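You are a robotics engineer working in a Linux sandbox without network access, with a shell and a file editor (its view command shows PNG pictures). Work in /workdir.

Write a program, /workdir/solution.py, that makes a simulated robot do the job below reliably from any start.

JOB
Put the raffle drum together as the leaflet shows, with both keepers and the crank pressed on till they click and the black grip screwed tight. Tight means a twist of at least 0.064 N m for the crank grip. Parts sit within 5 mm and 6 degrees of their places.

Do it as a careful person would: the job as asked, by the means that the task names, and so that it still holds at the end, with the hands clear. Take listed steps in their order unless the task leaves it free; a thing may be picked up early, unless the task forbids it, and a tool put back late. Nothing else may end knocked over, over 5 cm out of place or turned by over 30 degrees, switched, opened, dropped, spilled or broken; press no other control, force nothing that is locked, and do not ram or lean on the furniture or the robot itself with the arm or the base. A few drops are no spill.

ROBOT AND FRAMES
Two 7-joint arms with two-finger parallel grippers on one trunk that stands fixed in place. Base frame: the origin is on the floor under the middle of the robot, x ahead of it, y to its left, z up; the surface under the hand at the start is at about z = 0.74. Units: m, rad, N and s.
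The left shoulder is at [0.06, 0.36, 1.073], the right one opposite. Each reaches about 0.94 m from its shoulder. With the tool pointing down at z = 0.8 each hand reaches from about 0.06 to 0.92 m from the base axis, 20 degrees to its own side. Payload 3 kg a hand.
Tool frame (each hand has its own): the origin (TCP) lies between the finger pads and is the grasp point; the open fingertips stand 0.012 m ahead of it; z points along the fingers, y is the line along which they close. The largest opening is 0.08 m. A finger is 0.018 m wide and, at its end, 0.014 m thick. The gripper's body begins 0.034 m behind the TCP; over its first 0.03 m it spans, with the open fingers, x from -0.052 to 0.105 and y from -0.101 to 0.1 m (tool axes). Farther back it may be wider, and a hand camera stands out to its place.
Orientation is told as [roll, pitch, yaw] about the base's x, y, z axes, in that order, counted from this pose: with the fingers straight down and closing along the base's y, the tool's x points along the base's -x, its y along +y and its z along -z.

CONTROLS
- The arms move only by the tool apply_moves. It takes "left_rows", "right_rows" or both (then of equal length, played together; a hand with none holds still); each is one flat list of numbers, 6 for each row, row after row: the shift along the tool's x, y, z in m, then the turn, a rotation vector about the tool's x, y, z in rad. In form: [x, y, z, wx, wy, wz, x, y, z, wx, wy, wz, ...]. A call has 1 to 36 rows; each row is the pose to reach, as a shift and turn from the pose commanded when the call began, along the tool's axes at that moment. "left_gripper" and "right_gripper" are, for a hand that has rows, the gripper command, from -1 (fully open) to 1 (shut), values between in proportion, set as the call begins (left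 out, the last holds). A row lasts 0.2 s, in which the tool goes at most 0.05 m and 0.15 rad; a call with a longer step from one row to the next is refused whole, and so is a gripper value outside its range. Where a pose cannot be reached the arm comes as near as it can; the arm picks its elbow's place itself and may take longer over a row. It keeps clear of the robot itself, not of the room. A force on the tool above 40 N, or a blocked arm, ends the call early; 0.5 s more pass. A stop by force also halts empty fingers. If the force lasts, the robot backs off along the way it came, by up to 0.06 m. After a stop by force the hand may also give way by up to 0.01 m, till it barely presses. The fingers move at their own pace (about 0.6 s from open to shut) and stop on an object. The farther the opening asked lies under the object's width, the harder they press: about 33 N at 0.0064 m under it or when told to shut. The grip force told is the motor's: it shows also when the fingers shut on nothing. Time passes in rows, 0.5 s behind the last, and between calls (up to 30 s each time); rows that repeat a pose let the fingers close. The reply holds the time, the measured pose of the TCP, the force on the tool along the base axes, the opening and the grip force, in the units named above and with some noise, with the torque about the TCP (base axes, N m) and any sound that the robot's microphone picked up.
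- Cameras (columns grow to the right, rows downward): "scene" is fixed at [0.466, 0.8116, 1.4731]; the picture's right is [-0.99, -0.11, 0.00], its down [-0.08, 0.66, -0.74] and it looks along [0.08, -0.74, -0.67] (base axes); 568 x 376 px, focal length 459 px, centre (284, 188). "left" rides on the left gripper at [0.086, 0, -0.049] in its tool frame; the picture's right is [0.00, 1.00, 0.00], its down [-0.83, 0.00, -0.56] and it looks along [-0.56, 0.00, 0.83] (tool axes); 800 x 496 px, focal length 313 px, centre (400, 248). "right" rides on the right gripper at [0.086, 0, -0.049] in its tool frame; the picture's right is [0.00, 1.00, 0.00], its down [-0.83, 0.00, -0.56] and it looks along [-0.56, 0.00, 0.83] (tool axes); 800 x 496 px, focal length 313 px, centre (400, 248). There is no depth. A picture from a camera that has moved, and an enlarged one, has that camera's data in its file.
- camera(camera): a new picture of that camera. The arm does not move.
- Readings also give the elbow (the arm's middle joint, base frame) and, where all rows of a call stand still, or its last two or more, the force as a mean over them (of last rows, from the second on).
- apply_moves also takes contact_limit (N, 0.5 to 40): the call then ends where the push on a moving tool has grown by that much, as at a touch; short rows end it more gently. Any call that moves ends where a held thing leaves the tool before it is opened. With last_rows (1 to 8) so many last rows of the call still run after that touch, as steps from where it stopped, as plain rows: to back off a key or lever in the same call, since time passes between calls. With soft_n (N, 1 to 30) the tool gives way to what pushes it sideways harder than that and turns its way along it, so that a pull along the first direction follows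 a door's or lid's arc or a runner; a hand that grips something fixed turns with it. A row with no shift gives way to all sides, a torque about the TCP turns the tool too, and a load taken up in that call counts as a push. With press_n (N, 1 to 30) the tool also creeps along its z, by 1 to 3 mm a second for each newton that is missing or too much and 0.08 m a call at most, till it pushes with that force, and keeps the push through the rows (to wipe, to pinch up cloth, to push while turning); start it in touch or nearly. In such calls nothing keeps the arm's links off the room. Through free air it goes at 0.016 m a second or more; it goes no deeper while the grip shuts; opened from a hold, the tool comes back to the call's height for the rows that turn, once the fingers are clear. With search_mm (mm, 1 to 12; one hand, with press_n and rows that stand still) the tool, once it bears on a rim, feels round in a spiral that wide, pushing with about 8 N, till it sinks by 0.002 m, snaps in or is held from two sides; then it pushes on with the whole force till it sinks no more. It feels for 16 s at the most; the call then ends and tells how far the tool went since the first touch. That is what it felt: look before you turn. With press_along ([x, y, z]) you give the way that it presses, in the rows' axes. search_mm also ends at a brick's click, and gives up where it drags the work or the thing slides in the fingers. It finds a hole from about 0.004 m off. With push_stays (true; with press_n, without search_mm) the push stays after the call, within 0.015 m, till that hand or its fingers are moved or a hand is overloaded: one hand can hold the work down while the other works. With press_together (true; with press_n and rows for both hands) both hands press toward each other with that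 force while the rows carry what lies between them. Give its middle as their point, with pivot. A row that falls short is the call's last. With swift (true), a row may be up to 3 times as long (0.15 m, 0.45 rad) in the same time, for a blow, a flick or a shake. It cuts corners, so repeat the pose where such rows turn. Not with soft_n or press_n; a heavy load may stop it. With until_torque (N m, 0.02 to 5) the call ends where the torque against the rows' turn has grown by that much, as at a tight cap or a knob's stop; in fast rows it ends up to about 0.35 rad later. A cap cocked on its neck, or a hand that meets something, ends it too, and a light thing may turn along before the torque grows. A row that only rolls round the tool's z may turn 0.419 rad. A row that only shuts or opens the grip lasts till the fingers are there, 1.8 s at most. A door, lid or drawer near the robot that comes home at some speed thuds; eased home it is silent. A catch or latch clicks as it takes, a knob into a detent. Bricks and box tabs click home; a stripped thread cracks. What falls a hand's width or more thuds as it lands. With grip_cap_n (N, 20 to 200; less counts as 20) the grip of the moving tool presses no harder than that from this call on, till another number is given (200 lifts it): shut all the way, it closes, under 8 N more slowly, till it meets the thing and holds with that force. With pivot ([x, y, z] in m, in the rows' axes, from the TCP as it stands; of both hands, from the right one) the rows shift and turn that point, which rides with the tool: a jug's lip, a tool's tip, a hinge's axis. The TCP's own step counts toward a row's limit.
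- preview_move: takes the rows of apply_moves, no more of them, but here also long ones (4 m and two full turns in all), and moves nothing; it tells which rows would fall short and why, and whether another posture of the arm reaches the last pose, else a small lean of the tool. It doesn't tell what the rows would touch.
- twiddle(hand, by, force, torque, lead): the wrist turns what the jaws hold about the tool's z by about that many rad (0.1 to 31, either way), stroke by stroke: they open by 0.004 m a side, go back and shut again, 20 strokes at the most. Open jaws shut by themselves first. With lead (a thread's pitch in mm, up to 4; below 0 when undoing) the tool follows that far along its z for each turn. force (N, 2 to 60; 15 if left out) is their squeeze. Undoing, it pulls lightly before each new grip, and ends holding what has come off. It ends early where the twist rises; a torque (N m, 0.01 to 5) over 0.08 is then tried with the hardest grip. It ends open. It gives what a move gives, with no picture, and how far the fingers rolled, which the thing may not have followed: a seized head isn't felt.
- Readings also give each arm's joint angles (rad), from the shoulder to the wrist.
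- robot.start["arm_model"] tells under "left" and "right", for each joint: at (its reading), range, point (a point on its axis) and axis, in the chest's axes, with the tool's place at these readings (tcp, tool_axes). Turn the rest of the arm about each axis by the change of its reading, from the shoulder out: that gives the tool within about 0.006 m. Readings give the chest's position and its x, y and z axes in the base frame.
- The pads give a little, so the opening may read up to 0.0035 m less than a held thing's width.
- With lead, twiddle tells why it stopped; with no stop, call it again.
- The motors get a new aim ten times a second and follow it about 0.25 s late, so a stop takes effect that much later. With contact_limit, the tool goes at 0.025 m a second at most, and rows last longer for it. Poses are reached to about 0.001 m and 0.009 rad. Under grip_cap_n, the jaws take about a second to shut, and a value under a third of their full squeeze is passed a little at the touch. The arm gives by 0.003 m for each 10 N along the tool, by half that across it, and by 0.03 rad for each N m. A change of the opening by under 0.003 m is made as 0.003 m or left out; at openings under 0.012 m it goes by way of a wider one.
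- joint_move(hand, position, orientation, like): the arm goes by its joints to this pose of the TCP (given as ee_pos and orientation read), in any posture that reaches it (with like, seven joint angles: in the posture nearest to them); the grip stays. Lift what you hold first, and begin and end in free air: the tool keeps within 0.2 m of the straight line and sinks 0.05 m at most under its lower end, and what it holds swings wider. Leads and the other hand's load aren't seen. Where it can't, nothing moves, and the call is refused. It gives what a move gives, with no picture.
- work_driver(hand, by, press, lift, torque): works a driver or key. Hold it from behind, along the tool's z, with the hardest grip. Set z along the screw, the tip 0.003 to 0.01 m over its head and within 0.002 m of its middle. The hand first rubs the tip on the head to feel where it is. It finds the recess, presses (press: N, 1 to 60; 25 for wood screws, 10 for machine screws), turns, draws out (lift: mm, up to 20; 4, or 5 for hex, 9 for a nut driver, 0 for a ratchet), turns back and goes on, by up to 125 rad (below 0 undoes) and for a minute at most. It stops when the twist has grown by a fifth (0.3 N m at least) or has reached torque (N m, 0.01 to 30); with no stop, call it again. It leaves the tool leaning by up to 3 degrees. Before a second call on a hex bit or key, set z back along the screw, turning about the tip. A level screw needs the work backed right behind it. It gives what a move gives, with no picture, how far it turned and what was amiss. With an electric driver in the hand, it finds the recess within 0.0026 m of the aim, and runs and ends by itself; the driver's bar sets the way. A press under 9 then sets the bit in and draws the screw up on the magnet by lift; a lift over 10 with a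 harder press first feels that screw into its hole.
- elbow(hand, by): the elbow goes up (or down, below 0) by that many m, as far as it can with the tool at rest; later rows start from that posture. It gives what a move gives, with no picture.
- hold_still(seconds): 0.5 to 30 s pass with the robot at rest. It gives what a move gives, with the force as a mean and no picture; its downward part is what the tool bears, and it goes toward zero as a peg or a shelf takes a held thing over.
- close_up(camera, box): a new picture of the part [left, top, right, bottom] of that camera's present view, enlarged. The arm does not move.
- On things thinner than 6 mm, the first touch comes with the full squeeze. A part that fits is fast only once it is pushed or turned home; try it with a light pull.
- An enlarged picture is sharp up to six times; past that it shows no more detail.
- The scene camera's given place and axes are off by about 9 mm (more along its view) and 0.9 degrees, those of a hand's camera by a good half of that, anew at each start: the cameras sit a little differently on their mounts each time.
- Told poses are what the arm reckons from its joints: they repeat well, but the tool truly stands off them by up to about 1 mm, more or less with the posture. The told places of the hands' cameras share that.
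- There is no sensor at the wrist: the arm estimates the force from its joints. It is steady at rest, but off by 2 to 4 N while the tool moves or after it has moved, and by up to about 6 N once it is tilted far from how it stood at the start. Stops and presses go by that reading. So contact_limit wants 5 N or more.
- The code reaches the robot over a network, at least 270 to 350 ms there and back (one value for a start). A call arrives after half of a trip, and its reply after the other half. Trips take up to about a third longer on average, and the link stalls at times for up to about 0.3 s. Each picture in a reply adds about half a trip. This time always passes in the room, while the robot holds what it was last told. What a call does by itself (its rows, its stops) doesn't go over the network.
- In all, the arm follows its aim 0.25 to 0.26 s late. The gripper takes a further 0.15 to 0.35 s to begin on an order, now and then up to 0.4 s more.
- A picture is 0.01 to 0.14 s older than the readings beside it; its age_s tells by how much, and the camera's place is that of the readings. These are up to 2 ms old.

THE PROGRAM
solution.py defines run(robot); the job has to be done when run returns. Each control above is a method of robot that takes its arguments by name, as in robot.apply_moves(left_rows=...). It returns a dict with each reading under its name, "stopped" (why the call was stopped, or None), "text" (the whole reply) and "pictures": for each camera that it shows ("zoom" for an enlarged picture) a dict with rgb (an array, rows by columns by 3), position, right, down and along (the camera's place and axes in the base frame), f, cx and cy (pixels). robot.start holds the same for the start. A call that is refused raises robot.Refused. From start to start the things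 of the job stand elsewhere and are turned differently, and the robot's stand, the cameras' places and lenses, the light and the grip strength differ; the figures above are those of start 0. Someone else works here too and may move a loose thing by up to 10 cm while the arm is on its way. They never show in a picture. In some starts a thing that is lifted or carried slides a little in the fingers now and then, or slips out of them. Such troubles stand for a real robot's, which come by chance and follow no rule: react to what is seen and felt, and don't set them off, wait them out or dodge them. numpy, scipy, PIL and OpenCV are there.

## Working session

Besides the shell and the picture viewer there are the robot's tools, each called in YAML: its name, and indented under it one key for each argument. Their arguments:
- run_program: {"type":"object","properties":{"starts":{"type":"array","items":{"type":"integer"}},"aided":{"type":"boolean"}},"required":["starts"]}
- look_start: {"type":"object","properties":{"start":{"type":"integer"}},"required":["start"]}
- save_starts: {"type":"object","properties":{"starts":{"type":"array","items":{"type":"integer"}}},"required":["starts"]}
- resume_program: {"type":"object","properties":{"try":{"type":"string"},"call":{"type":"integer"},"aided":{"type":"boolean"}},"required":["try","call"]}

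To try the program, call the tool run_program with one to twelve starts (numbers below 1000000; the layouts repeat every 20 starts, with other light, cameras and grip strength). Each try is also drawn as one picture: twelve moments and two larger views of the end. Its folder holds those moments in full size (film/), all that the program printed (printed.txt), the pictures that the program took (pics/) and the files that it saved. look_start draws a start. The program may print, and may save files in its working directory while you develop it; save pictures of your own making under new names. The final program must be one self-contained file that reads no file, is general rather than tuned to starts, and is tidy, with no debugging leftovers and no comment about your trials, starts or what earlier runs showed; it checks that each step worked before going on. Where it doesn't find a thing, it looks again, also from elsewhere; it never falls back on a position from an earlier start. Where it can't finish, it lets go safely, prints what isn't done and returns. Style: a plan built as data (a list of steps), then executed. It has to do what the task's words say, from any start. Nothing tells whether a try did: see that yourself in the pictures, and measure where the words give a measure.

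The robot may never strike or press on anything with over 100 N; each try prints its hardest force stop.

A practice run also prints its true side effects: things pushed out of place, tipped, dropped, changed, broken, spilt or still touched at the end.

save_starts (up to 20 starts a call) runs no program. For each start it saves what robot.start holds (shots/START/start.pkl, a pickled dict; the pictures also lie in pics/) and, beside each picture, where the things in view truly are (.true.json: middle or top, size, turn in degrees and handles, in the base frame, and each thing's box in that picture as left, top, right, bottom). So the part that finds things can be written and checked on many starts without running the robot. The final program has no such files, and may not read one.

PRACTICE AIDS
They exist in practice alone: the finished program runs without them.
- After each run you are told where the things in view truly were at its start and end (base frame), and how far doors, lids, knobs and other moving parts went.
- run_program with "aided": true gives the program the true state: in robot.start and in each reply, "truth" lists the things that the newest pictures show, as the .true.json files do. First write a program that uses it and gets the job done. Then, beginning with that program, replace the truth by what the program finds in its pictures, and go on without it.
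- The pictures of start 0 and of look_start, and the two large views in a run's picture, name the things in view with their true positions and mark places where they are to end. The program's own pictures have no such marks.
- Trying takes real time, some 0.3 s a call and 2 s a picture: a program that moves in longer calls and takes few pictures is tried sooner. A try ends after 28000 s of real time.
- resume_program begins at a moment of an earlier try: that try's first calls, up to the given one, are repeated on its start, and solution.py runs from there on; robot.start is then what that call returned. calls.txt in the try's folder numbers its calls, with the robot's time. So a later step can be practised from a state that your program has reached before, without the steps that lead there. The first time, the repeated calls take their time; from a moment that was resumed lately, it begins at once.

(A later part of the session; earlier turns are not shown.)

run_program:
  starts: [0,1,2,3,4,6]

```text
start 0: the program ran to its end; ended at 898 s after 464 calls; force stops 0; side effects: none; picture: runs/024_start0/film.png
truly, at the start (base frame, m): raffle base middle [0.691, 0.147, 0.753], turned -84.0 degrees; forked post middle [0.702, -0.063, 0.746], turned -2.0 degrees; forked post middle [0.704, -0.141, 0.746], turned 4.0 degrees; ticket drum middle [0.76, 0.396, 0.795], turned -171.0 degrees; raffle sign middle [0.552, 0.244, 0.768], turned -79.0 degrees; brass keeper middle [0.488, 0.117, 0.748], turned -15.0 degrees; brass keeper middle [0.49, 0.349, 0.748], turned 8.0 degrees; drum crank middle [0.539, 0.004, 0.75], turned 87.0 degrees; crank grip middle [0.487, 0.04, 0.752], turned 25.0 degrees; sign rest middle [0.552, 0.244, 0.747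], turned -79.0 degrees; number card middle [0.506, 0.601, 0.754], turned -92.0 degrees; number card middle [0.588, 0.601, 0.754], turned -89.0 degrees; number card middle [0.506, 0.669, 0.754], turned -90.0 degrees
truly, at the end (base frame, m): raffle base middle [0.691, 0.147, 0.753], turned -84.0 degrees; forked post middle [0.691, 0.241, 0.819], turned 96.0 degrees; forked post middle [0.711, 0.057, 0.818], turned 96.0 degrees; ticket drum middle [0.702, 0.143, 0.866], turned 35.0 degrees; raffle sign middle [0.634, 0.141, 0.78], turned -84.0 degrees; brass keeper middle [0.691, 0.243, 0.887], turned 96.0 degrees; brass keeper middle [0.711, 0.057, 0.887], turned -84.0 degrees; drum crank middle [0.714, 0.039, 0.839], turned 35.0 degrees; crank grip middle [0.716, 0.02, 0.811], turned 6.0 degrees; number card middle [0.506, 0.601, 0.754], turned -92.0 degrees; number card middle [0.506, 0.669, 0.754], turned -90.0 degrees; number card middle [0.588, 0.601, 0.754], turned -89.0 degrees
Setback while trying to start the grip on the crank's stud: the crank isn't where it was.
Setback while trying to check the drum with the hands clear: found no way to look at the drum.
Setback while trying to check the drum with the hands clear: found no way to look at the drum.
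Setback while trying to check the drum with the hands clear: found no way to look at the drum.
Not done: check the drum with the hands clear.

start 1: the program ran to its end; ended at 765 s after 403 calls; force stops 0; side effects: none; picture: runs/024_start1/film.png
truly, at the start (base frame, m): raffle base middle [0.518, 0.022, 0.753], turned -90.0 degrees; forked post middle [0.576, -0.153, 0.746], turned 2.0 degrees; forked post middle [0.675, -0.262, 0.746], turned 6.0 degrees; ticket drum middle [0.546, 0.296, 0.795], turned 177.0 degrees; raffle sign middle [0.364, -0.052, 0.768], turned -78.0 degrees; brass keeper middle [0.388, 0.351, 0.748], turned -74.0 degrees; brass keeper middle [0.405, 0.166, 0.748], turned 127.0 degrees; drum crank middle [0.371, 0.095, 0.75], turned 144.0 degrees; crank grip middle [0.534, -0.241, 0.752], turned -127.0 degrees; sign rest middle [0.364, -0.052, 0.747], turned -78.0 degrees; leaflet middle [0.841, 0.03, 0.873], turned -94.0 degrees
truly, at the end (base frame, m): raffle base middle [0.518, 0.022, 0.753], turned -90.0 degrees; forked post middle [0.528, -0.07, 0.818], turned -90.0 degrees; forked post middle [0.529, 0.115, 0.818], turned 90.0 degrees; ticket drum middle [0.528, 0.015, 0.866], turned -180.0 degrees; raffle sign middle [0.46, 0.022, 0.78], turned -90.0 degrees; brass keeper middle [0.528, -0.07, 0.887], turned -91.0 degrees; brass keeper middle [0.529, 0.115, 0.887], turned 89.0 degrees; drum crank middle [0.527, -0.09, 0.893], turned -179.0 degrees; crank grip middle [0.478, -0.184, 0.752], turned 108.0 degrees; number card middle [0.406, 0.501, 0.754], turned -92.0 degrees; number card middle [0.406, 0.569, 0.754], turned -90.0 degrees; number card middle [0.488, 0.501, 0.754], turned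 -89.0 degrees; number card middle [0.488, 0.569, 0.754], turned -88.0 degrees; card rest middle [0.529, 0.535, 0.746], turned -90.0 degrees; heading card middle [0.595, 0.535, 0.754], turned -89.0 degrees
Setback while trying to start the grip on the crank's stud: the grip isn't where it was.
Setback while trying to start the grip on the crank's stud: the right arm has no clear way.
Setback while trying to start the grip on the crank's stud: the right arm has no clear way.
Not done: start the grip on the crank's stud; screw the grip tight; let the crank hang down; check the drum with the hands clear.

start 2: the program ran to its end; ended at 575 s after 340 calls; force stops 0; side effects: none; picture: runs/024_start2/film.png
truly, at the start (base frame, m): raffle base middle [0.66, 0.047, 0.753], turned 82.0 degrees; forked post middle [0.749, -0.143, 0.746], turned 11.0 degrees; forked post middle [0.708, -0.24, 0.746], turned 7.0 degrees; ticket drum middle [0.679, 0.278, 0.795], turned 177.0 degrees; raffle sign middle [0.51, 0.015, 0.768], turned -105.0 degrees; brass keeper middle [0.442, 0.177, 0.748], turned 73.0 degrees; brass keeper middle [0.586, 0.387, 0.748], turned -153.0 degrees; drum crank middle [0.599, -0.149, 0.75], turned -48.0 degrees; crank grip middle [0.457, -0.115, 0.752], turned 16.0 degrees; number card middle [0.506, 0.501, 0.754], turned -92.0 degrees; sign rest middle [0.51, 0.015, 0.747], turned -105.0 degrees; number card middle [0.588, 0.501, 0.754], turned -89.0 degrees; number card middle [0.506, 0.569, 0.754], turned -90.0 degrees; card rest middle [0.629, 0.535, 0.746], turned -90.0 degrees; number card middle [0.588, 0.569, 0.754], turned -88.0 degrees
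truly, at the end (base frame, m): raffle base middle [0.66, 0.047, 0.753], turned 82.0 degrees; forked post middle [0.662, 0.14, 0.818], turned 82.0 degrees; forked post middle [0.638, -0.043, 0.818], turned 82.0 degrees; ticket drum middle [0.679, 0.278, 0.795], turned 177.0 degrees; raffle sign middle [0.527, -0.216, 0.743], turned 180.0 degrees; brass keeper middle [0.442, 0.177, 0.748], turned 73.0 degrees; brass keeper middle [0.586, 0.387, 0.748], turned -153.0 degrees; drum crank middle [0.599, -0.149, 0.75], turned -48.0 degrees; crank grip middle [0.457, -0.115, 0.752], turned 16.0 degrees; number card middle [0.506, 0.501, 0.754], turned -92.0 degrees; number card middle [0.506, 0.569, 0.754], turned -90.0 degrees; number card middle [0.588, 0.501, 0.754], turned -89.0 degrees; number card middle [0.588, 0.569, 0.754], turned -88.0 degrees
Setback while trying to set the sign in its slot: the sign doesn't go in.
Setback while trying to set the sign in its slot: the sign doesn't go in.
Setback while trying to set the sign in its slot: the sign doesn't go in.
Not done: set the sign in its slot; lay the drum in the forks; press both keepers on till they click; press the crank on till it clicks; start the grip on the crank's stud; screw the grip tight; let the crank hang down; check the drum with the hands clear.

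start 3: the program ran to its end; ended at 918 s after 517 calls; force stops 0; side effects: none; picture: runs/024_start3/film.png
truly, at the start (base frame, m): raffle base middle [0.544, 0.048, 0.753], turned -108.0 degrees; forked post middle [0.599, -0.152, 0.746], turned -11.0 degrees; forked post middle [0.559, -0.256, 0.746], turned 8.0 degrees; ticket drum middle [0.502, 0.292, 0.795], turned 174.0 degrees; raffle sign middle [0.32, 0.041, 0.768], turned -92.0 degrees; brass keeper middle [0.397, 0.425, 0.748], turned 1.0 degrees; brass keeper middle [0.329, 0.166, 0.748], turned 5.0 degrees; drum crank middle [0.464, -0.181, 0.75], turned -178.0 degrees; crank grip middle [0.372, -0.207, 0.752], turned -166.0 degrees; leaflet middle [0.778, 0.143, 0.873], turned -90.0 degrees; sign rest middle [0.32, 0.041, 0.747], turned -92.0 degrees
truly, at the end (base frame, m): raffle base middle [0.544, 0.048, 0.753], turned -108.0 degrees; forked post middle [0.582, 0.134, 0.819], turned 72.0 degrees; forked post middle [0.526, -0.044, 0.819], turned 72.0 degrees; ticket drum middle [0.552, 0.038, 0.866], turned -18.0 degrees; raffle sign middle [0.489, 0.066, 0.78], turned -107.0 degrees; brass keeper middle [0.583, 0.135, 0.887], turned -108.0 degrees; brass keeper middle [0.525, -0.046, 0.887], turned -107.0 degrees; drum crank middle [0.482, -0.169, 0.75], turned 0.0 degrees; crank grip middle [0.372, -0.207, 0.752], turned -166.0 degrees; number card middle [0.356, 0.501, 0.754], turned -92.0 degrees; number card middle [0.356, 0.569, 0.754], turned -90.0 degrees; number card middle [0.438, 0.501, 0.754], turned -89.0 degrees; number card middle [0.438, 0.569, 0.754], turned -88.0 degrees; card rest middle [0.479, 0.535, 0.746], turned -90.0 degrees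; heading card middle [0.545, 0.535, 0.754], turned -89.0 degrees
Setback while trying to lay the drum in the forks: the drum lies the other way round.
Setback while trying to lay the drum in the forks: the drum lies the other way round.
Setback while trying to press the crank on till it clicks: the crank doesn't go in.
Setback while trying to press the crank on till it clicks: the crank doesn't go in.
Setback while trying to press the crank on till it clicks: the crank doesn't go in.
Not done: press the crank on till it clicks; start the grip on the crank's stud; screw the grip tight; let the crank hang down; check the drum with the hands clear.

start 4: the program ran to its end; ended at 412 s after 229 calls; force stops 0; side effects: raffle barrel is still touched; picture: runs/024_start4/film.png
truly, at the start (base frame, m): raffle base middle [0.719, 0.033, 0.753], turned -41.0 degrees; forked post middle [0.739, -0.152, 0.746], turned -3.0 degrees; forked post middle [0.753, -0.233, 0.746], turned 7.0 degrees; ticket drum middle [0.731, 0.306, 0.795], turned -150.0 degrees; raffle sign middle [0.524, 0.086, 0.768], turned -118.0 degrees; brass keeper middle [0.51, 0.254, 0.748], turned 131.0 degrees; brass keeper middle [0.533, 0.199, 0.748], turned 59.0 degrees; drum crank middle [0.587, -0.215, 0.75], turned 100.0 degrees; crank grip middle [0.53, -0.171, 0.752], turned -58.0 degrees; sign rest middle [0.524, 0.086, 0.747], turned -118.0 degrees; number card middle [0.556, 0.501, 0.754], turned -92.0 degrees; number card middle [0.638, 0.501, 0.754], turned -89.0 degrees
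truly, at the end (base frame, m): raffle base middle [0.719, 0.033, 0.753], turned -41.0 degrees; forked post middle [0.657, 0.102, 0.818], turned 138.0 degrees; forked post middle [0.795, -0.02, 0.818], turned 138.0 degrees; ticket drum middle [0.64, 0.289, 0.819], turned -150.0 degrees; raffle sign middle [0.681, -0.01, 0.78], turned -41.0 degrees; brass keeper middle [0.51, 0.254, 0.748], turned 131.0 degrees; brass keeper middle [0.533, 0.199, 0.748], turned 59.0 degrees; drum crank middle [0.587, -0.215, 0.75], turned 100.0 degrees; crank grip middle [0.53, -0.171, 0.752], turned -58.0 degrees; sign rest middle [0.524, 0.086, 0.747], turned -118.0 degrees; number card middle [0.556, 0.501, 0.754], turned -92.0 degrees; number card middle [0.638, 0.501, 0.754], turned -89.0 degrees; card rest middle [0.679, 0.535, 0.746], turned -90.0 degrees; heading card middle [0.745, 0.535, 0.754], turned -89.0 degrees; number card middle [0.556, 0.569, 0.754], turned -90.0 degrees; number card middle [0.638, 0.569, 0.754], turned -88.0 degrees
Setback while trying to lay the drum in the forks: the drum lies the other way round.
Setback while trying to lay the drum in the forks: can't make out the drum in the fingers.
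Setback while trying to lay the drum in the forks: the drum isn't where it was.
Setback while clearing the right hand: something lies where the drum was to be put.
Not done: lay the drum in the forks; press both keepers on till they click; press the crank on till it clicks; start the grip on the crank's stud; screw the grip tight; let the crank hang down; check the drum with the hands clear.

start 6: the program ran to its end; ended at 1115 s after 557 calls; force stops 0; side effects: none; picture: runs/024_start6/film.png
truly, at the start (base frame, m): raffle base middle [0.708, 0.035, 0.753], turned -4.0 degrees; forked post middle [0.68, -0.197, 0.746], turned 0.0 degrees; forked post middle [0.811, -0.298, 0.746], turned -11.0 degrees; ticket drum middle [0.645, 0.242, 0.795], turned -180.0 degrees; raffle sign middle [0.541, -0.063, 0.768], turned -88.0 degrees; brass keeper middle [0.673, 0.371, 0.748], turned -81.0 degrees; brass keeper middle [0.531, 0.1, 0.748], turned -7.0 degrees; drum crank middle [0.54, -0.227, 0.75], turned -115.0 degrees; crank grip middle [0.635, -0.318, 0.752], turned -108.0 degrees; sign rest middle [0.541, -0.063, 0.747], turned -88.0 degrees; number card middle [0.556, 0.451, 0.754], turned -92.0 degrees; number card middle [0.638, 0.451, 0.754], turned -89.0 degrees; card rest middle [0.679, 0.485, 0.746], turned -90.0 degrees; number card middle [0.556, 0.519, 0.754], turned -90.0 degrees; number card middle [0.638, 0.519, 0.754], turned -88.0 degrees; heading card middle [0.745, 0.485, 0.754], turned -89.0 degrees
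truly, at the end (base frame, m): raffle base middle [0.676, 0.036, 0.753], turned -76.0 degrees; forked post middle [0.665, 0.128, 0.818], turned 103.0 degrees; forked post middle [0.707, -0.051, 0.818], turned -77.0 degrees; ticket drum middle [0.688, 0.03, 0.866], turned -167.0 degrees; raffle sign middle [0.62, 0.022, 0.78], turned 104.0 degrees; brass keeper middle [0.707, -0.051, 0.887], turned 104.0 degrees; brass keeper middle [0.665, 0.128, 0.887], turned 103.0 degrees; drum crank middle [0.712, -0.072, 0.839], turned -168.0 degrees; crank grip middle [0.716, -0.091, 0.811], turned 13.0 degrees; number card middle [0.556, 0.519, 0.754], turned -90.0 degrees; number card middle [0.556, 0.451, 0.754], turned -92.0 degrees
Setback while trying to lay the drum in the forks: the drum lies the other way round.
Setback while trying to lay the drum in the forks: the drum lies the other way round.
Setback while trying to press both keepers on till they click: the keeper doesn't sit in its place.
Setback while trying to check the drum with the hands clear: found no way to look at the drum.
Setback while trying to check the drum with the hands clear: found no way to look at the drum.
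Setback while trying to check the drum with the hands clear: found no way to look at the drum.
Not done: check the drum with the hands clear.
```

```bash
cd /workdir && ls && ls dev && wc -l dev/m*.py && cat dev/build.sh && cat dev/z_dev.py && ls runs
```

```text
__pycache__
dev
pics
runs
shots
solution.py
start0
tab.py
build.sh
cal005.pk
data
ed.py
fix005.pk
lib0.py
m1_geom.py
m2_parts.py
m3_vision.py
m4_arm.py
m5_find.py
m6_plan.py
m7_sight.py
m8_job.py
m9_main.py
mont.py
pl.sh
rec.py
t1.py
t2.py
t3.py
t_a.py
t_cal.py
t_dim.py
t_find.py
t_pad.py
t_plan.py
t_res.py
t_sv.py
t_top.py
tools.py
x1.py
x10.py
x11.py
x12.py
x13.py
x14.py
x2.py
x3.py
x4.py
x5.py
x6.py
x7.py
x8.py
x9.py
x_lib.py
z_dev.py
  214 dev/m1_geom.py
  195 dev/m2_parts.py
  185 dev/m3_vision.py
  205 dev/m4_arm.py
  203 dev/m5_find.py
  420 dev/m6_plan.py
   85 dev/m7_sight.py
  352 dev/m8_job.py
   48 dev/m9_main.py
   12 dev/mont.py
 1919 total
#!/bin/bash
cd /workdir; cat dev/m[0-9]*_*.py "$@" > solution.py; python3 -m py_compile solution.py


# ======== dev logging ========
import pickle, time, traceback, sys, builtins
np.set_printoptions(precision=2, suppress=True, linewidth=200)
_f = open('log.txt', 'a'); _depth = [0]; _J = []; _views = []; _rec = []
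def log(*a):
    c = _J[0].bench.arms[0].readings['clock'] if _J else 0
    builtins.print('%6.1f' % c, ' ' * _depth[0], *a, file=_f, flush=True)
def print(*a): log('PRINT', *a); builtins.print(*a)
def _d(A, B): return '[%s | %s]' % tuple(' '.join('%.1f' % x for x in v) for v in np.split(twist(inv(A) @ B) / np.repeat([MM, DEG], 3), 2))
def _n(x):
    if isinstance(x, Thing): return x.kind.name
    if isinstance(x, Arm): return x.name
    if isinstance(x, Joint): return x.part.name
    if isinstance(x, Move): return '%s g%s c%.1f at%s' % (x.arm.name, [k.grasps.index(x.grasp) for k in KIT if x.grasp in k.grasps][:1], x.cost, x.T[:3, 3].round(3).tolist())
    if isinstance(x, list): return '[%d]' % len(x) if len(x) > 3 or not all(isinstance(y, Thing) for y in x) else str([_n(y) for y in x])
    return str(x)[:60]
def _trace(cls, name):
    f = getattr(cls, name)
    def g(self, *a, **k):
        log(name.upper(), *map(_n, a)); _depth[0] += 1
        try: return f(self, *a, **k)
        finally: _depth[0] -= 1
    setattr(cls, name, g)
    for s in PLAN:
        if s.skill is f: s.skill = g
for _x in 'survey bring take pick hand_over put seat press_home steady make_room mount turn_crank tighten inspect'.split(): _trace(Job, _x)
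_init = Job.__init__
def _i(self, robot): _init(self, robot); _J[:] = [self]
Job.__init__ = _i
_call = Arm.call
def _c(self, control, **k):
    def ctl(**k):
        try: r = control(**k)
        except self.robot.Refused as e: log('refused', e); raise
        self.readings.update(r)
        extra = [l for l in r['text'].split('\n') if not l.startswith(('left_', 'right_', 'chest', 'clock', 'stopped')) and 'joints allow' not in l and 'stops so far' not in l]
        tag = 'swing' if 'like' in k else 'twiddle' if 'by' in k else 'jaws' if self.name + '_gripper' in k else 'touch' if 'contact_limit' in k else 'line'
        far = gap(self.aim, self.T)[0] > 0.002 or 'like' in k and np.abs(self.q - k['like']).max() > 0.15
        if tag != 'swing' or extra or r['stopped'] or far:
            log('.', self.name[0], tag, _d(self.aim, self.T), 'F', self.reading('ft_force').tolist(), 'w%.1f' % (self.width * 1000), (r['stopped'] or '')[:70], extra or '', 'POSTURE %s %s' % (self.q, np.array(k['like'])) if 'like' in k and far else '')
        return r
    return _call(self, ctl, **k)
Arm.call = _c
_cal = Arm.calibrate
def _k(self):
    r = _cal(self); log('cal', self.name, r and _d(np.eye(4), self.fix)); return r
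Arm.calibrate = _k
_SOL = {id(v): k for k, v in list(globals().items()) if isinstance(v, Solid)}
def _state():
    b = _J[0].bench
    ix = lambda p: None if p is None else p.name if isinstance(p, Arm) else b.things.index(p)
    return [(t.place, ix(t.parent), t.joint and t.joint.part.name, t.seat) for t in b.things]
_look = look; _pic = Arm.picture; _last = []
def _p(self, *a, **k): _last[:] = [_pic(self, *a, **k)]; return _last[0]
Arm.picture = _p
def look(bench, arm, points=None, **k):
    v = _look(bench, arm, points, **k); v.id = len(_views); p = {k: x for k, x in _last[0].items() if k != 'rgb'}
    _views.append(dict(pic=p, sum=int(np.asarray(_last[0]['rgb'], np.int64).sum()), fix=v.fix, arm=arm.name, state=_state(), tools=[a.T for a in bench.arms],
                       scene=[(bench.things.index(k) if isinstance(k, Thing) else None, _SOL[id(s)], T) for k, (s, T) in v.scene.items()]))
    return v
_sight = sight
def sight(thing, views, *a):
    f = _sight(thing, views, *a); _rec.append(('sight', _J[0].bench.things.index(thing), [v.id for v in views], _state(), f.T, f.score))
    log('sight', thing.kind.name, [v.id for v in views], '%.2f/%.2f' % (f.score, f.share), _d(thing.T, f.T), 'seat' + _d(thing.parent.T @ thing.seat, f.T) if thing.joint else ''); return f
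_fit = fit; _best = [0]
def fit(*a, **k):
    f = _fit(*a, **k); _best.append(f.score); return f
_ll = locate_load
def locate_load(arm, view):
    p = arm.load; before = p.place; _best[:] = []; st = _state()
    try: r = _ll(arm, view)
    finally: log('load', p.kind.name, view.id, '%.2f %.2f' % (_best[0], max(_best)), _d(np.eye(4), p.place @ inv(before)), 'vs grasp', _d(np.eye(4), p.place @ arm.grasp.G), 'SLID' * (len(_best) > 1))
    _rec.append(('load', _J[0].bench.things.index(p), [view.id], st, p.place, max(_best)))
    return r
_search = search
def search(kind, *a, **k):
    f = _search(kind, *a, **k); log('search', kind.name, f[0] is not None and f[0][:3, 3].round(3).tolist(), f[1]); return f
_examine = examine
def examine(kind, T, views):
    f = _examine(kind, T, views); log('examine', kind.name, [v.id for v in views], f is not None and (f[:3, 3].round(3).tolist(), f[2, :3].round(2).tolist()))
    if f is not None: _rec.append(('examine', KIT.index(kind), [v.id for v in views], _state(), f, 1))
    return f
_h = Job.height
def _hh(self, *a): r = _h(self, *a); log('height %.1f' % (r * 1000)); return r
Job.height = _hh
_run = run
def run(robot):
    t0 = time.time()
    try: _run(robot)
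    except Exception: log(traceback.format_exc()); builtins.print(traceback.format_exc()[-700:])
    finally:
        pickle.dump((_views, _rec, _J[0].bench.top and _J[0].bench.top.__dict__, _state(), {k: v for k, v in _J[0].bench.arms[0].readings.items() if k != 'pictures'}), open('rec.pkl', 'wb'))
        log('END real %.0f cpu %.0f views %d' % (time.time() - t0, time.process_time(), len(_views)))
002_start0
003_start0
004_start0
005_start0
005_start1
005_start2
005_start3
006_start1
007_start1
008_start1
009_start1
010_start1
011_start1
012_start1
013_start1
014_start1
015_start1
016_start1
017_start1
018_start1
019_start1
020_start1
021_start20
021_start21
021_start22
021_start23
021_start24
021_start25
021_start26
021_start27
021_start28
021_start29
022_start30
022_start31
022_start32
022_start33
022_start34
022_start35
022_start36
022_start37
022_start38
022_start39
023_start0
024_start0
024_start1
024_start2
024_start3
024_start4
024_start6
```

```bash
cd /workdir && cat dev/m8_job.py dev/m9_main.py
```

```text
# ---------------------------------------------------------------- doing the job

KIT = [LEAFLETS, BASES, DRUMS, POSTS, POSTS, SIGNS, RESTS, CRANKS, GRIPS, KEEPERS, KEEPERS]
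# Rounds of lookouts for the left hand (x, y, z, pitch and yaw in degrees); the right hand mirrors them.
LOOKOUTS = [[(0.36, 0.22, 1.15, 0, 0), (0.6, 0.22, 1.14, 25, 0)],
            [(0.45, 0.05, 1.1, 25, 0), (0.74, 0.28, 1.14, 10, -80)]]
HANGING, RAISED = 0.0, np.pi
TOUCH = 7
FIRM_PUSH = 33
TIGHT = 0.15


def outline(thing):
    return apply(thing.T, thing.kind.solid.corners)


def assembly(base):
    """The big parts as they will stand on a base with that pose."""
    return [(joint.part.solid, base @ seat) for joint in (MORTISE, SLOT, FORKS) for seat in joint.seats]


class Job:
    """The skills. Each raises a Setback where a check fails, and does nothing where its work is done already."""

    def __init__(self, robot):
        readings = dict(robot.start)
        self.bench = Bench([Arm(robot, name, readings) for name in ("left", "right")], KIT)
        self.planner = Planner(self.bench)
        self.grip_is_tight = False

    # ---- getting about

    def let_go(self, arm):
        """Backs out the way the hand came in, keeping hold only of a part that it carries."""
        if arm.grasp and not arm.load:
            grasp, arm.grasp = arm.grasp, None
            arm.jaws(grasp.opening)
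        if arm.way_out is not None:
            (entry, way), arm.way_out = arm.way_out, None
            arm.follow([pose(way * max((entry - arm.aim[:3, 3]) @ way, 0)) @ arm.aim], 12 * MM)

    def travel(self, arm, q):
        self.let_go(arm)
        if np.abs(q - arm.q).max() > 0.02:
            for posture in self.planner.way(arm, q):
                arm.swing(posture)

    def park(self, *arms):
        for arm in arms or self.bench.arms:
            self.let_go(arm)
        for arm in arms or self.bench.arms:
            if np.abs(arm.parked - arm.q).max() > 0.2:
                self.travel(arm, arm.parked)

    # ---- looking

    def look_round(self, lookouts, points=None):
        views = []
        self.park()
        for arm in self.bench.arms:
            for x, y, z, pitch, yaw in lookouts * (arm.load is None):
                T = pose((x, y * arm.side, z), Z * yaw * DEG * arm.side) @ spin(Y, pitch * DEG) @ DOWN
                self.travel(arm, arm.kin.easiest(T))
                if arm.fix is not None or arm.calibrate():
                    views.append(look(self.bench, arm, points, zoom=6))
            self.park(arm)
        return views

    def survey(self):
        bench, views = self.bench, []
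        for lookouts in LOOKOUTS:
            views += self.look_round(lookouts)
            if any(arm.fix is None for arm in bench.arms):
                continue
            for part in take_stock(bench, views):
                around = np.vstack([outline(part) + shift for shift in np.vstack([np.eye(3), -np.eye(3)]) * 0.025])
                part.place = examine(part.kind, part.T, [view.onto(part) for view in self.look_round(lookouts, around)])
            if bench.placed() == bench.things:
                break
        for kind in (LEAFLETS, BASES):
            if bench.the(kind).place is None:
                raise Setback(f"can't find the {kind.name}")
        if not bench.top:
            for view in views:
                view.scene |= {thing: thing.body for thing in bench.placed()}
            bench.top = TableTop(views, [thing.body for thing in bench.placed() if thing.kind is not LEAFLETS])

    def must_see(self, thing, views):
        if not locate(thing, views):
            raise Setback(f"the {thing.kind.name} isn't where it was")

    # ---- handling parts

    def take(self, thing, move):
        """Closes in on a thing by sight and grips it."""
        bench, arm, grasp = self.bench, move.arm, move.grasp
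        self.let_go(arm)
        arm.jaws(grasp.opening)
        self.travel(arm, move.back)
        twin, views = pose() if thing.kind is DRUMS else inv(thing.T) @ move.T, []
        for near in (False, True):
            views.append(look(bench, arm, outline(thing)))
            self.must_see(thing, views)
            if thing.kind is DRUMS and not thing.parent and not near:
                before, thing.T = thing.T, marked_way(thing.T, [views[0].onto(thing)])
                if before[:, 0] @ thing.T[:, 0] < 0:
                    raise Setback("the drum lies the other way round")
            tool = (upright(thing.T) if thing.kind is DRUMS else thing.T @ twin) @ grasp.G
            if not near:
                arm.follow([tool @ BACK])
                arm.way_out = arm.aim[:3, 3], -tool[:3, 2]
            if arm.follow([tool], 5 * MM, TOUCH + 2):
                raise Setback(f"the fingers met something on the way to the {thing.kind.name}")
        arm.grasp = grasp
        arm.jaws(0)
        if abs(arm.width - grasp.width) > 4 * MM:
            raise Setback(f"the fingers didn't close squarely on the {thing.kind.name}")
        return pose((inv(arm.T) @ tool)[:3, 3] * (1, 0, 1)) @ inv(tool) @ thing.T @ twin

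    def pick(self, part, move):
        self.park(self.bench.other(move.arm))
        part.place = self.take(part, move)
        part.parent, move.arm.load = move.arm, part
        move.arm.way_out = move.arm.aim[:3, 3] + part.kind.lift * Z, Z
        self.let_go(move.arm)

    def hand_over(self, part, move):
        giver, taker = move.detail.arm, move.arm
        self.park(taker)
        self.travel(giver, move.detail.at)
        locate_load(giver, look(self.bench, giver, outline(part)))
        giver.follow([move.detail.T @ inv(part.place)])
        part.T = move.T
        part.place = self.take(part, move)
        part.parent, taker.load, giver.load, taker.way_out = taker, part, None, None
        giver.way_out = (giver.aim @ BACK)[:3, 3], -giver.aim[:3, 2]
        self.park(giver)

    def put(self, part, move):
        arm = move.arm
        self.park(self.bench.other(arm))
        self.travel(arm, move.lifted)
        locate_load(arm, look(self.bench, arm, outline(part)))
        tool = move.T @ inv(part.place)
        arm.follow([pose(part.kind.lift * Z) @ tool])
        arm.way_out = arm.aim[:3, 3], Z
        if arm.follow([pose(5 * MM * Z) @ tool], 5 * MM, TOUCH):
            raise Setback(f"something lies where the {part.kind.name} was to be put")
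        arm.follow([pose(-0.5 * MM * Z) @ tool], 1 * MM, TOUCH)
        part.parent, part.place = None, move.T
        self.release(arm)

    def release(self, arm):
        arm.load, arm.way_out = None, ((arm.aim @ BACK)[:3, 3], -arm.aim[:3, 2])
        self.let_go(arm)

    def seat(self, part, move):
        """Lines a part up with its seat by sight, slides it on and fastens it."""
        bench, arm, (joint, host, seat) = self.bench, move.arm, move.detail
        twin, depth = inv(host.T @ seat) @ move.T, joint.depth * MM
        self.park(bench.other(arm))
        self.travel(arm, move.lifted)
        if joint.steadied:
            self.steady(bench.other(arm))

        def tool_at(height, offset=(0, 0)):
            return host.T @ seat @ pose((*offset, height)) @ twin @ inv(part.place)

        def watch():
            view = look(bench, arm, np.vstack([outline(part), apply(host.T @ seat, part.kind.solid.corners)]))
            locate_load(arm, view)
            return view

        views = []
        for height in (depth + 8 * MM, depth + 3 * MM):
            views.append(watch())
            self.must_see(host, views)
            arm.way_out = arm.way_out or (arm.aim[:3, 3], move.T[:3, 2])
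            arm.follow([tool_at(self.height(part, host, seat))])
            if arm.follow([tool_at(height)], 5 * MM, TOUCH):
                raise Setback(f"the {part.kind.name} met something on the way to its place")
        for offset in FEELING:
            arm.follow([tool_at(depth + 3 * MM, offset)])
            arm.follow([tool_at(-2 * MM, offset)], 1.5 * MM, TOUCH - 1)
            if self.height(part, host, seat) < joint.short * MM:
                break
            arm.follow([tool_at(depth + 3 * MM, offset)])
        else:
            raise Setback(f"the {part.kind.name} doesn't go in")
        if joint.fastening == "click":
            self.press_home(arm, -move.T[:3, 2])
        if joint.fastening == "thread":
            arm.follow(rolling(arm.aim @ pose(2 * MM * Z), FIRST_TURN))
        part.parent, part.place, part.joint, part.seat = host, seat, joint, seat
        self.release(arm)
        self.check_seated(part, [look(bench, arm, outline(part))])

    def height(self, part, host, seat):
        return (inv(host.T @ seat) @ part.T)[2, 3]

    def press_home(self, arm, way):
        for _ in range(20):
            arm.follow([pose(1.5 * MM * way) @ arm.aim])
            if "snap" in arm.readings["text"] or arm.resistance(way) > FIRM_PUSH:
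                break
        clicked = "snap" in arm.readings["text"]
        arm.follow([pose(way * ((arm.T - arm.aim)[:3, 3] @ way)) @ arm.aim], 3 * MM)
        if not clicked:
            raise Setback("no click was heard")

    def check_seated(self, part, views):
        if locate(part, views):
            off = twist(inv(part.seat) @ part.place)
            off[3] *= part.joint is not FORKS
            if np.linalg.norm(off[:3]) < 4 * MM and np.linalg.norm(off[3:]) < 6 * DEG:
                return
        raise Setback(f"the {part.kind.name} doesn't sit in its place")

    def bring(self, part, joint=None, zone=(), slides=5):
        """Takes a part to a seat of the joint, or else to a free spot outside the zone."""
        try:
            for move in needed(self.planner.route(part, joint, zone), f"move the {part.kind.name}"):
                getattr(self, move.action)(part, move)
        except Slide:
            if not slides:
                raise
            self.bring(part, joint, zone, slides - 1)

    def steady(self, arm):
        if arm.grasp not in HUB_HOLDS:
            drum = self.bench.the(DRUMS)
            self.take(drum, needed(self.planner.hold(arm, self.planner.obstacles()), "hold the drum"))

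    # ---- making room

    def put_aside(self, parts, zone=()):
        for part in parts:
            if self.planner.route(part, keep_out=zone):
                self.bring(part, zone=zone)

    def clear_site(self):
        if not self.bench.mounted():
            zone = assembly(self.bench.the(BASES).T)
            self.put_aside([part for part in self.planner.in_the_way(zone) if part.kind is not POSTS], zone)

    def make_room(self, joint):
        """Leads the base by a post to where both hands can get at the joint."""
        bench, planner = self.bench, self.planner
        self.put_aside([arm.load for arm in bench.arms if arm.load])
        movable = [part for part in bench.lying() if part.kind is not SIGNS]
        while True:
            path = needed(planner.base_path(joint, movable), f"get at the place of the {joint.part.name}")
            zone = [(BASE, T) for T in path[1:]] + assembly(path[-1])
            in_the_way = [part for part in planner.in_the_way(zone) if part in movable]
            stuck = [part for part in in_the_way if not planner.route(part, keep_out=zone)]
            if not stuck:
                break
            movable = [part for part in movable if part not in stuck]
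        self.put_aside(in_the_way, zone)
        move = needed(planner.drag(path), "move the base")
        arm, base, (post, path) = move.arm, bench.the(BASES), move.detail
        self.park(bench.other(arm))
        self.take(post, move)
        hold = inv(base.T) @ pose(0.5 * MM * Z) @ arm.aim
        try:
            if arm.follow([T @ hold for T in path], 5 * MM, 20):
                raise Setback("the base met something")
        finally:
            moved = arm.T @ inv(hold)
            base.T = pose((*moved[:2, 3], base.T[2, 3]), Z * heading(moved[:, 0]))
            self.release(arm)
        views = [look(bench, arm)]
        base.T = sight(base, views, 15 * MM).T
        self.must_see(base, views)

    # ---- the steps of the plan

    def mount(self, joint):
        bench = self.bench
        while bench.free_seats(joint):
            if not bench.spare(joint.part):
                raise Setback(f"can't find the {joint.part.name}")
            for _ in range(4):
                if self.planner.ready(joint):
                    break
                self.make_room(joint)
            if joint is STUD:
                self.turn_crank(RAISED, 12 * DEG)
            self.bring(needed(self.planner.part_for(joint), f"bring the {joint.part.name} to its place"), joint)

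    def turn_crank(self, goal, tolerance=3 * DEG):
        bench, planner = self.bench, self.planner
        drum, crank = bench.the(DRUMS), bench.the(CRANKS)

        def angle_to_go():
            return wrap(goal - np.arctan2(*(inv(drum.parent.T) @ crank.T)[1:3, 1] * (-1, 1)))

        if abs(angle_to_go()) < tolerance:
            return
        self.put_aside([arm.load for arm in bench.arms if arm.load])
        fixed = planner.obstacles(crank, *bench.mounted(GRIPS), *bench.lying())
        move = needed(cheapest(planner.turning(arm, crank.T, angle_to_go(), fixed) for arm in bench.arms),
                      "turn the crank")
        sweep = [body for T in rolling(crank.T @ move.grasp.G, -move.detail)
                 for back in (pose(), BACK) for body in gripper(T @ back, move.grasp.opening)]
        self.put_aside([part for part in bench.lying() if Obstacles().with_bodies(sweep).gap_to([part.body]) < 0.01],
                       sweep)
        self.take(crank, move)
        self.park(bench.other(move.arm))
        angle = move.detail + wrap(angle_to_go() - move.detail)
        move.arm.follow(rolling(move.arm.aim, -angle))
        drum.place = drum.place @ spin(X, angle)

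    def tighten(self):
        if self.grip_is_tight:
            return
        bench, planner = self.bench, self.planner
        self.turn_crank(RAISED, 30 * DEG)
        grip = bench.the(GRIPS)
        move = needed(cheapest(planner.seating(arm, GRIPS.grasps[0], STUD, grip.T, planner.obstacles(grip))
                               for arm in bench.arms), "get at the grip")
        arm = move.arm
        self.steady(bench.other(arm))
        self.take(grip, move)
        for by in (25, 2):
            reply = arm.call(arm.robot.twiddle, hand=arm.name, by=by, force=20, torque=TIGHT, lead=1)
            arm.aim = arm.T
            if "twist" not in (reply["stopped"] or ""):
                raise Setback("the grip doesn't come tight")
        self.grip_is_tight = True

    def inspect(self):
        """Looks the whole drum over, with the hands clear of it."""
        bench, views = self.bench, []
        self.park()
        for arm in bench.arms:
            self.travel(arm, self.planner.lookout(arm, bench.the(DRUMS).T[:3, 3]))
            views.append(look(bench, arm, np.vstack([outline(part) for part in bench.mounted()])))
            self.park(arm)
        for part in bench.mounted():
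            self.check_seated(part, views)


def needed(plan, purpose):
    if not plan:
        raise Setback(f"found no way to {purpose}")
    return plan


FEELING = [(0, 0)] + [(r * MM * np.cos(a), r * MM * np.sin(a)) for r in (1.8, 3.2) for a in np.arange(6) * 60 * DEG]


# ---------------------------------------------------------------- the plan

@dataclass(eq=False)
class Step:
    text: str
    skill: object
    arguments: tuple = ()


PLAN = [
    Step("find the parts", Job.survey),
    Step("move parts that would be shut in away from the base", Job.clear_site),
    Step("stand both posts in the base", Job.mount, (MORTISE,)),
    Step("set the sign in its slot", Job.mount, (SLOT,)),
    Step("lay the drum in the forks", Job.mount, (FORKS,)),
    Step("press both keepers on till they click", Job.mount, (FORK_TOP,)),
    Step("press the crank on till it clicks", Job.mount, (SQUARE,)),
    Step("start the grip on the crank's stud", Job.mount, (STUD,)),
    Step("screw the grip tight", Job.tighten),
    Step("let the crank hang down", Job.turn_crank, (HANGING,)),
    Step("check the drum with the hands clear", Job.inspect),
]
TRIES = 3


def run(robot):
    """Works through the plan. After a setback it looks round afresh and goes on with what isn't done."""
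    job, setbacks, reached = Job(robot), [], 0
    while all(setbacks.count(step) < TRIES for step in PLAN):
        try:
            for number, step in enumerate(PLAN):
                reached = max(reached, number)
                step.skill(job, *step.arguments)
            print("The raffle drum is put together.")
            return
        except (Setback, robot.Refused) as setback:
            print(f"Setback while trying to {step.text}: {setback}.")
            setbacks.append(step)
    for arm in job.bench.arms:
        try:
            job.let_go(arm)
            job.put_aside([arm.load] if arm.load else [])
            job.park(arm)
        except (Setback, robot.Refused) as setback:
            print(f"Setback while clearing the {arm.name} hand: {setback}.")
    print("Not done: " + "; ".join(step.text for step in PLAN[reached:]) + ".")
```

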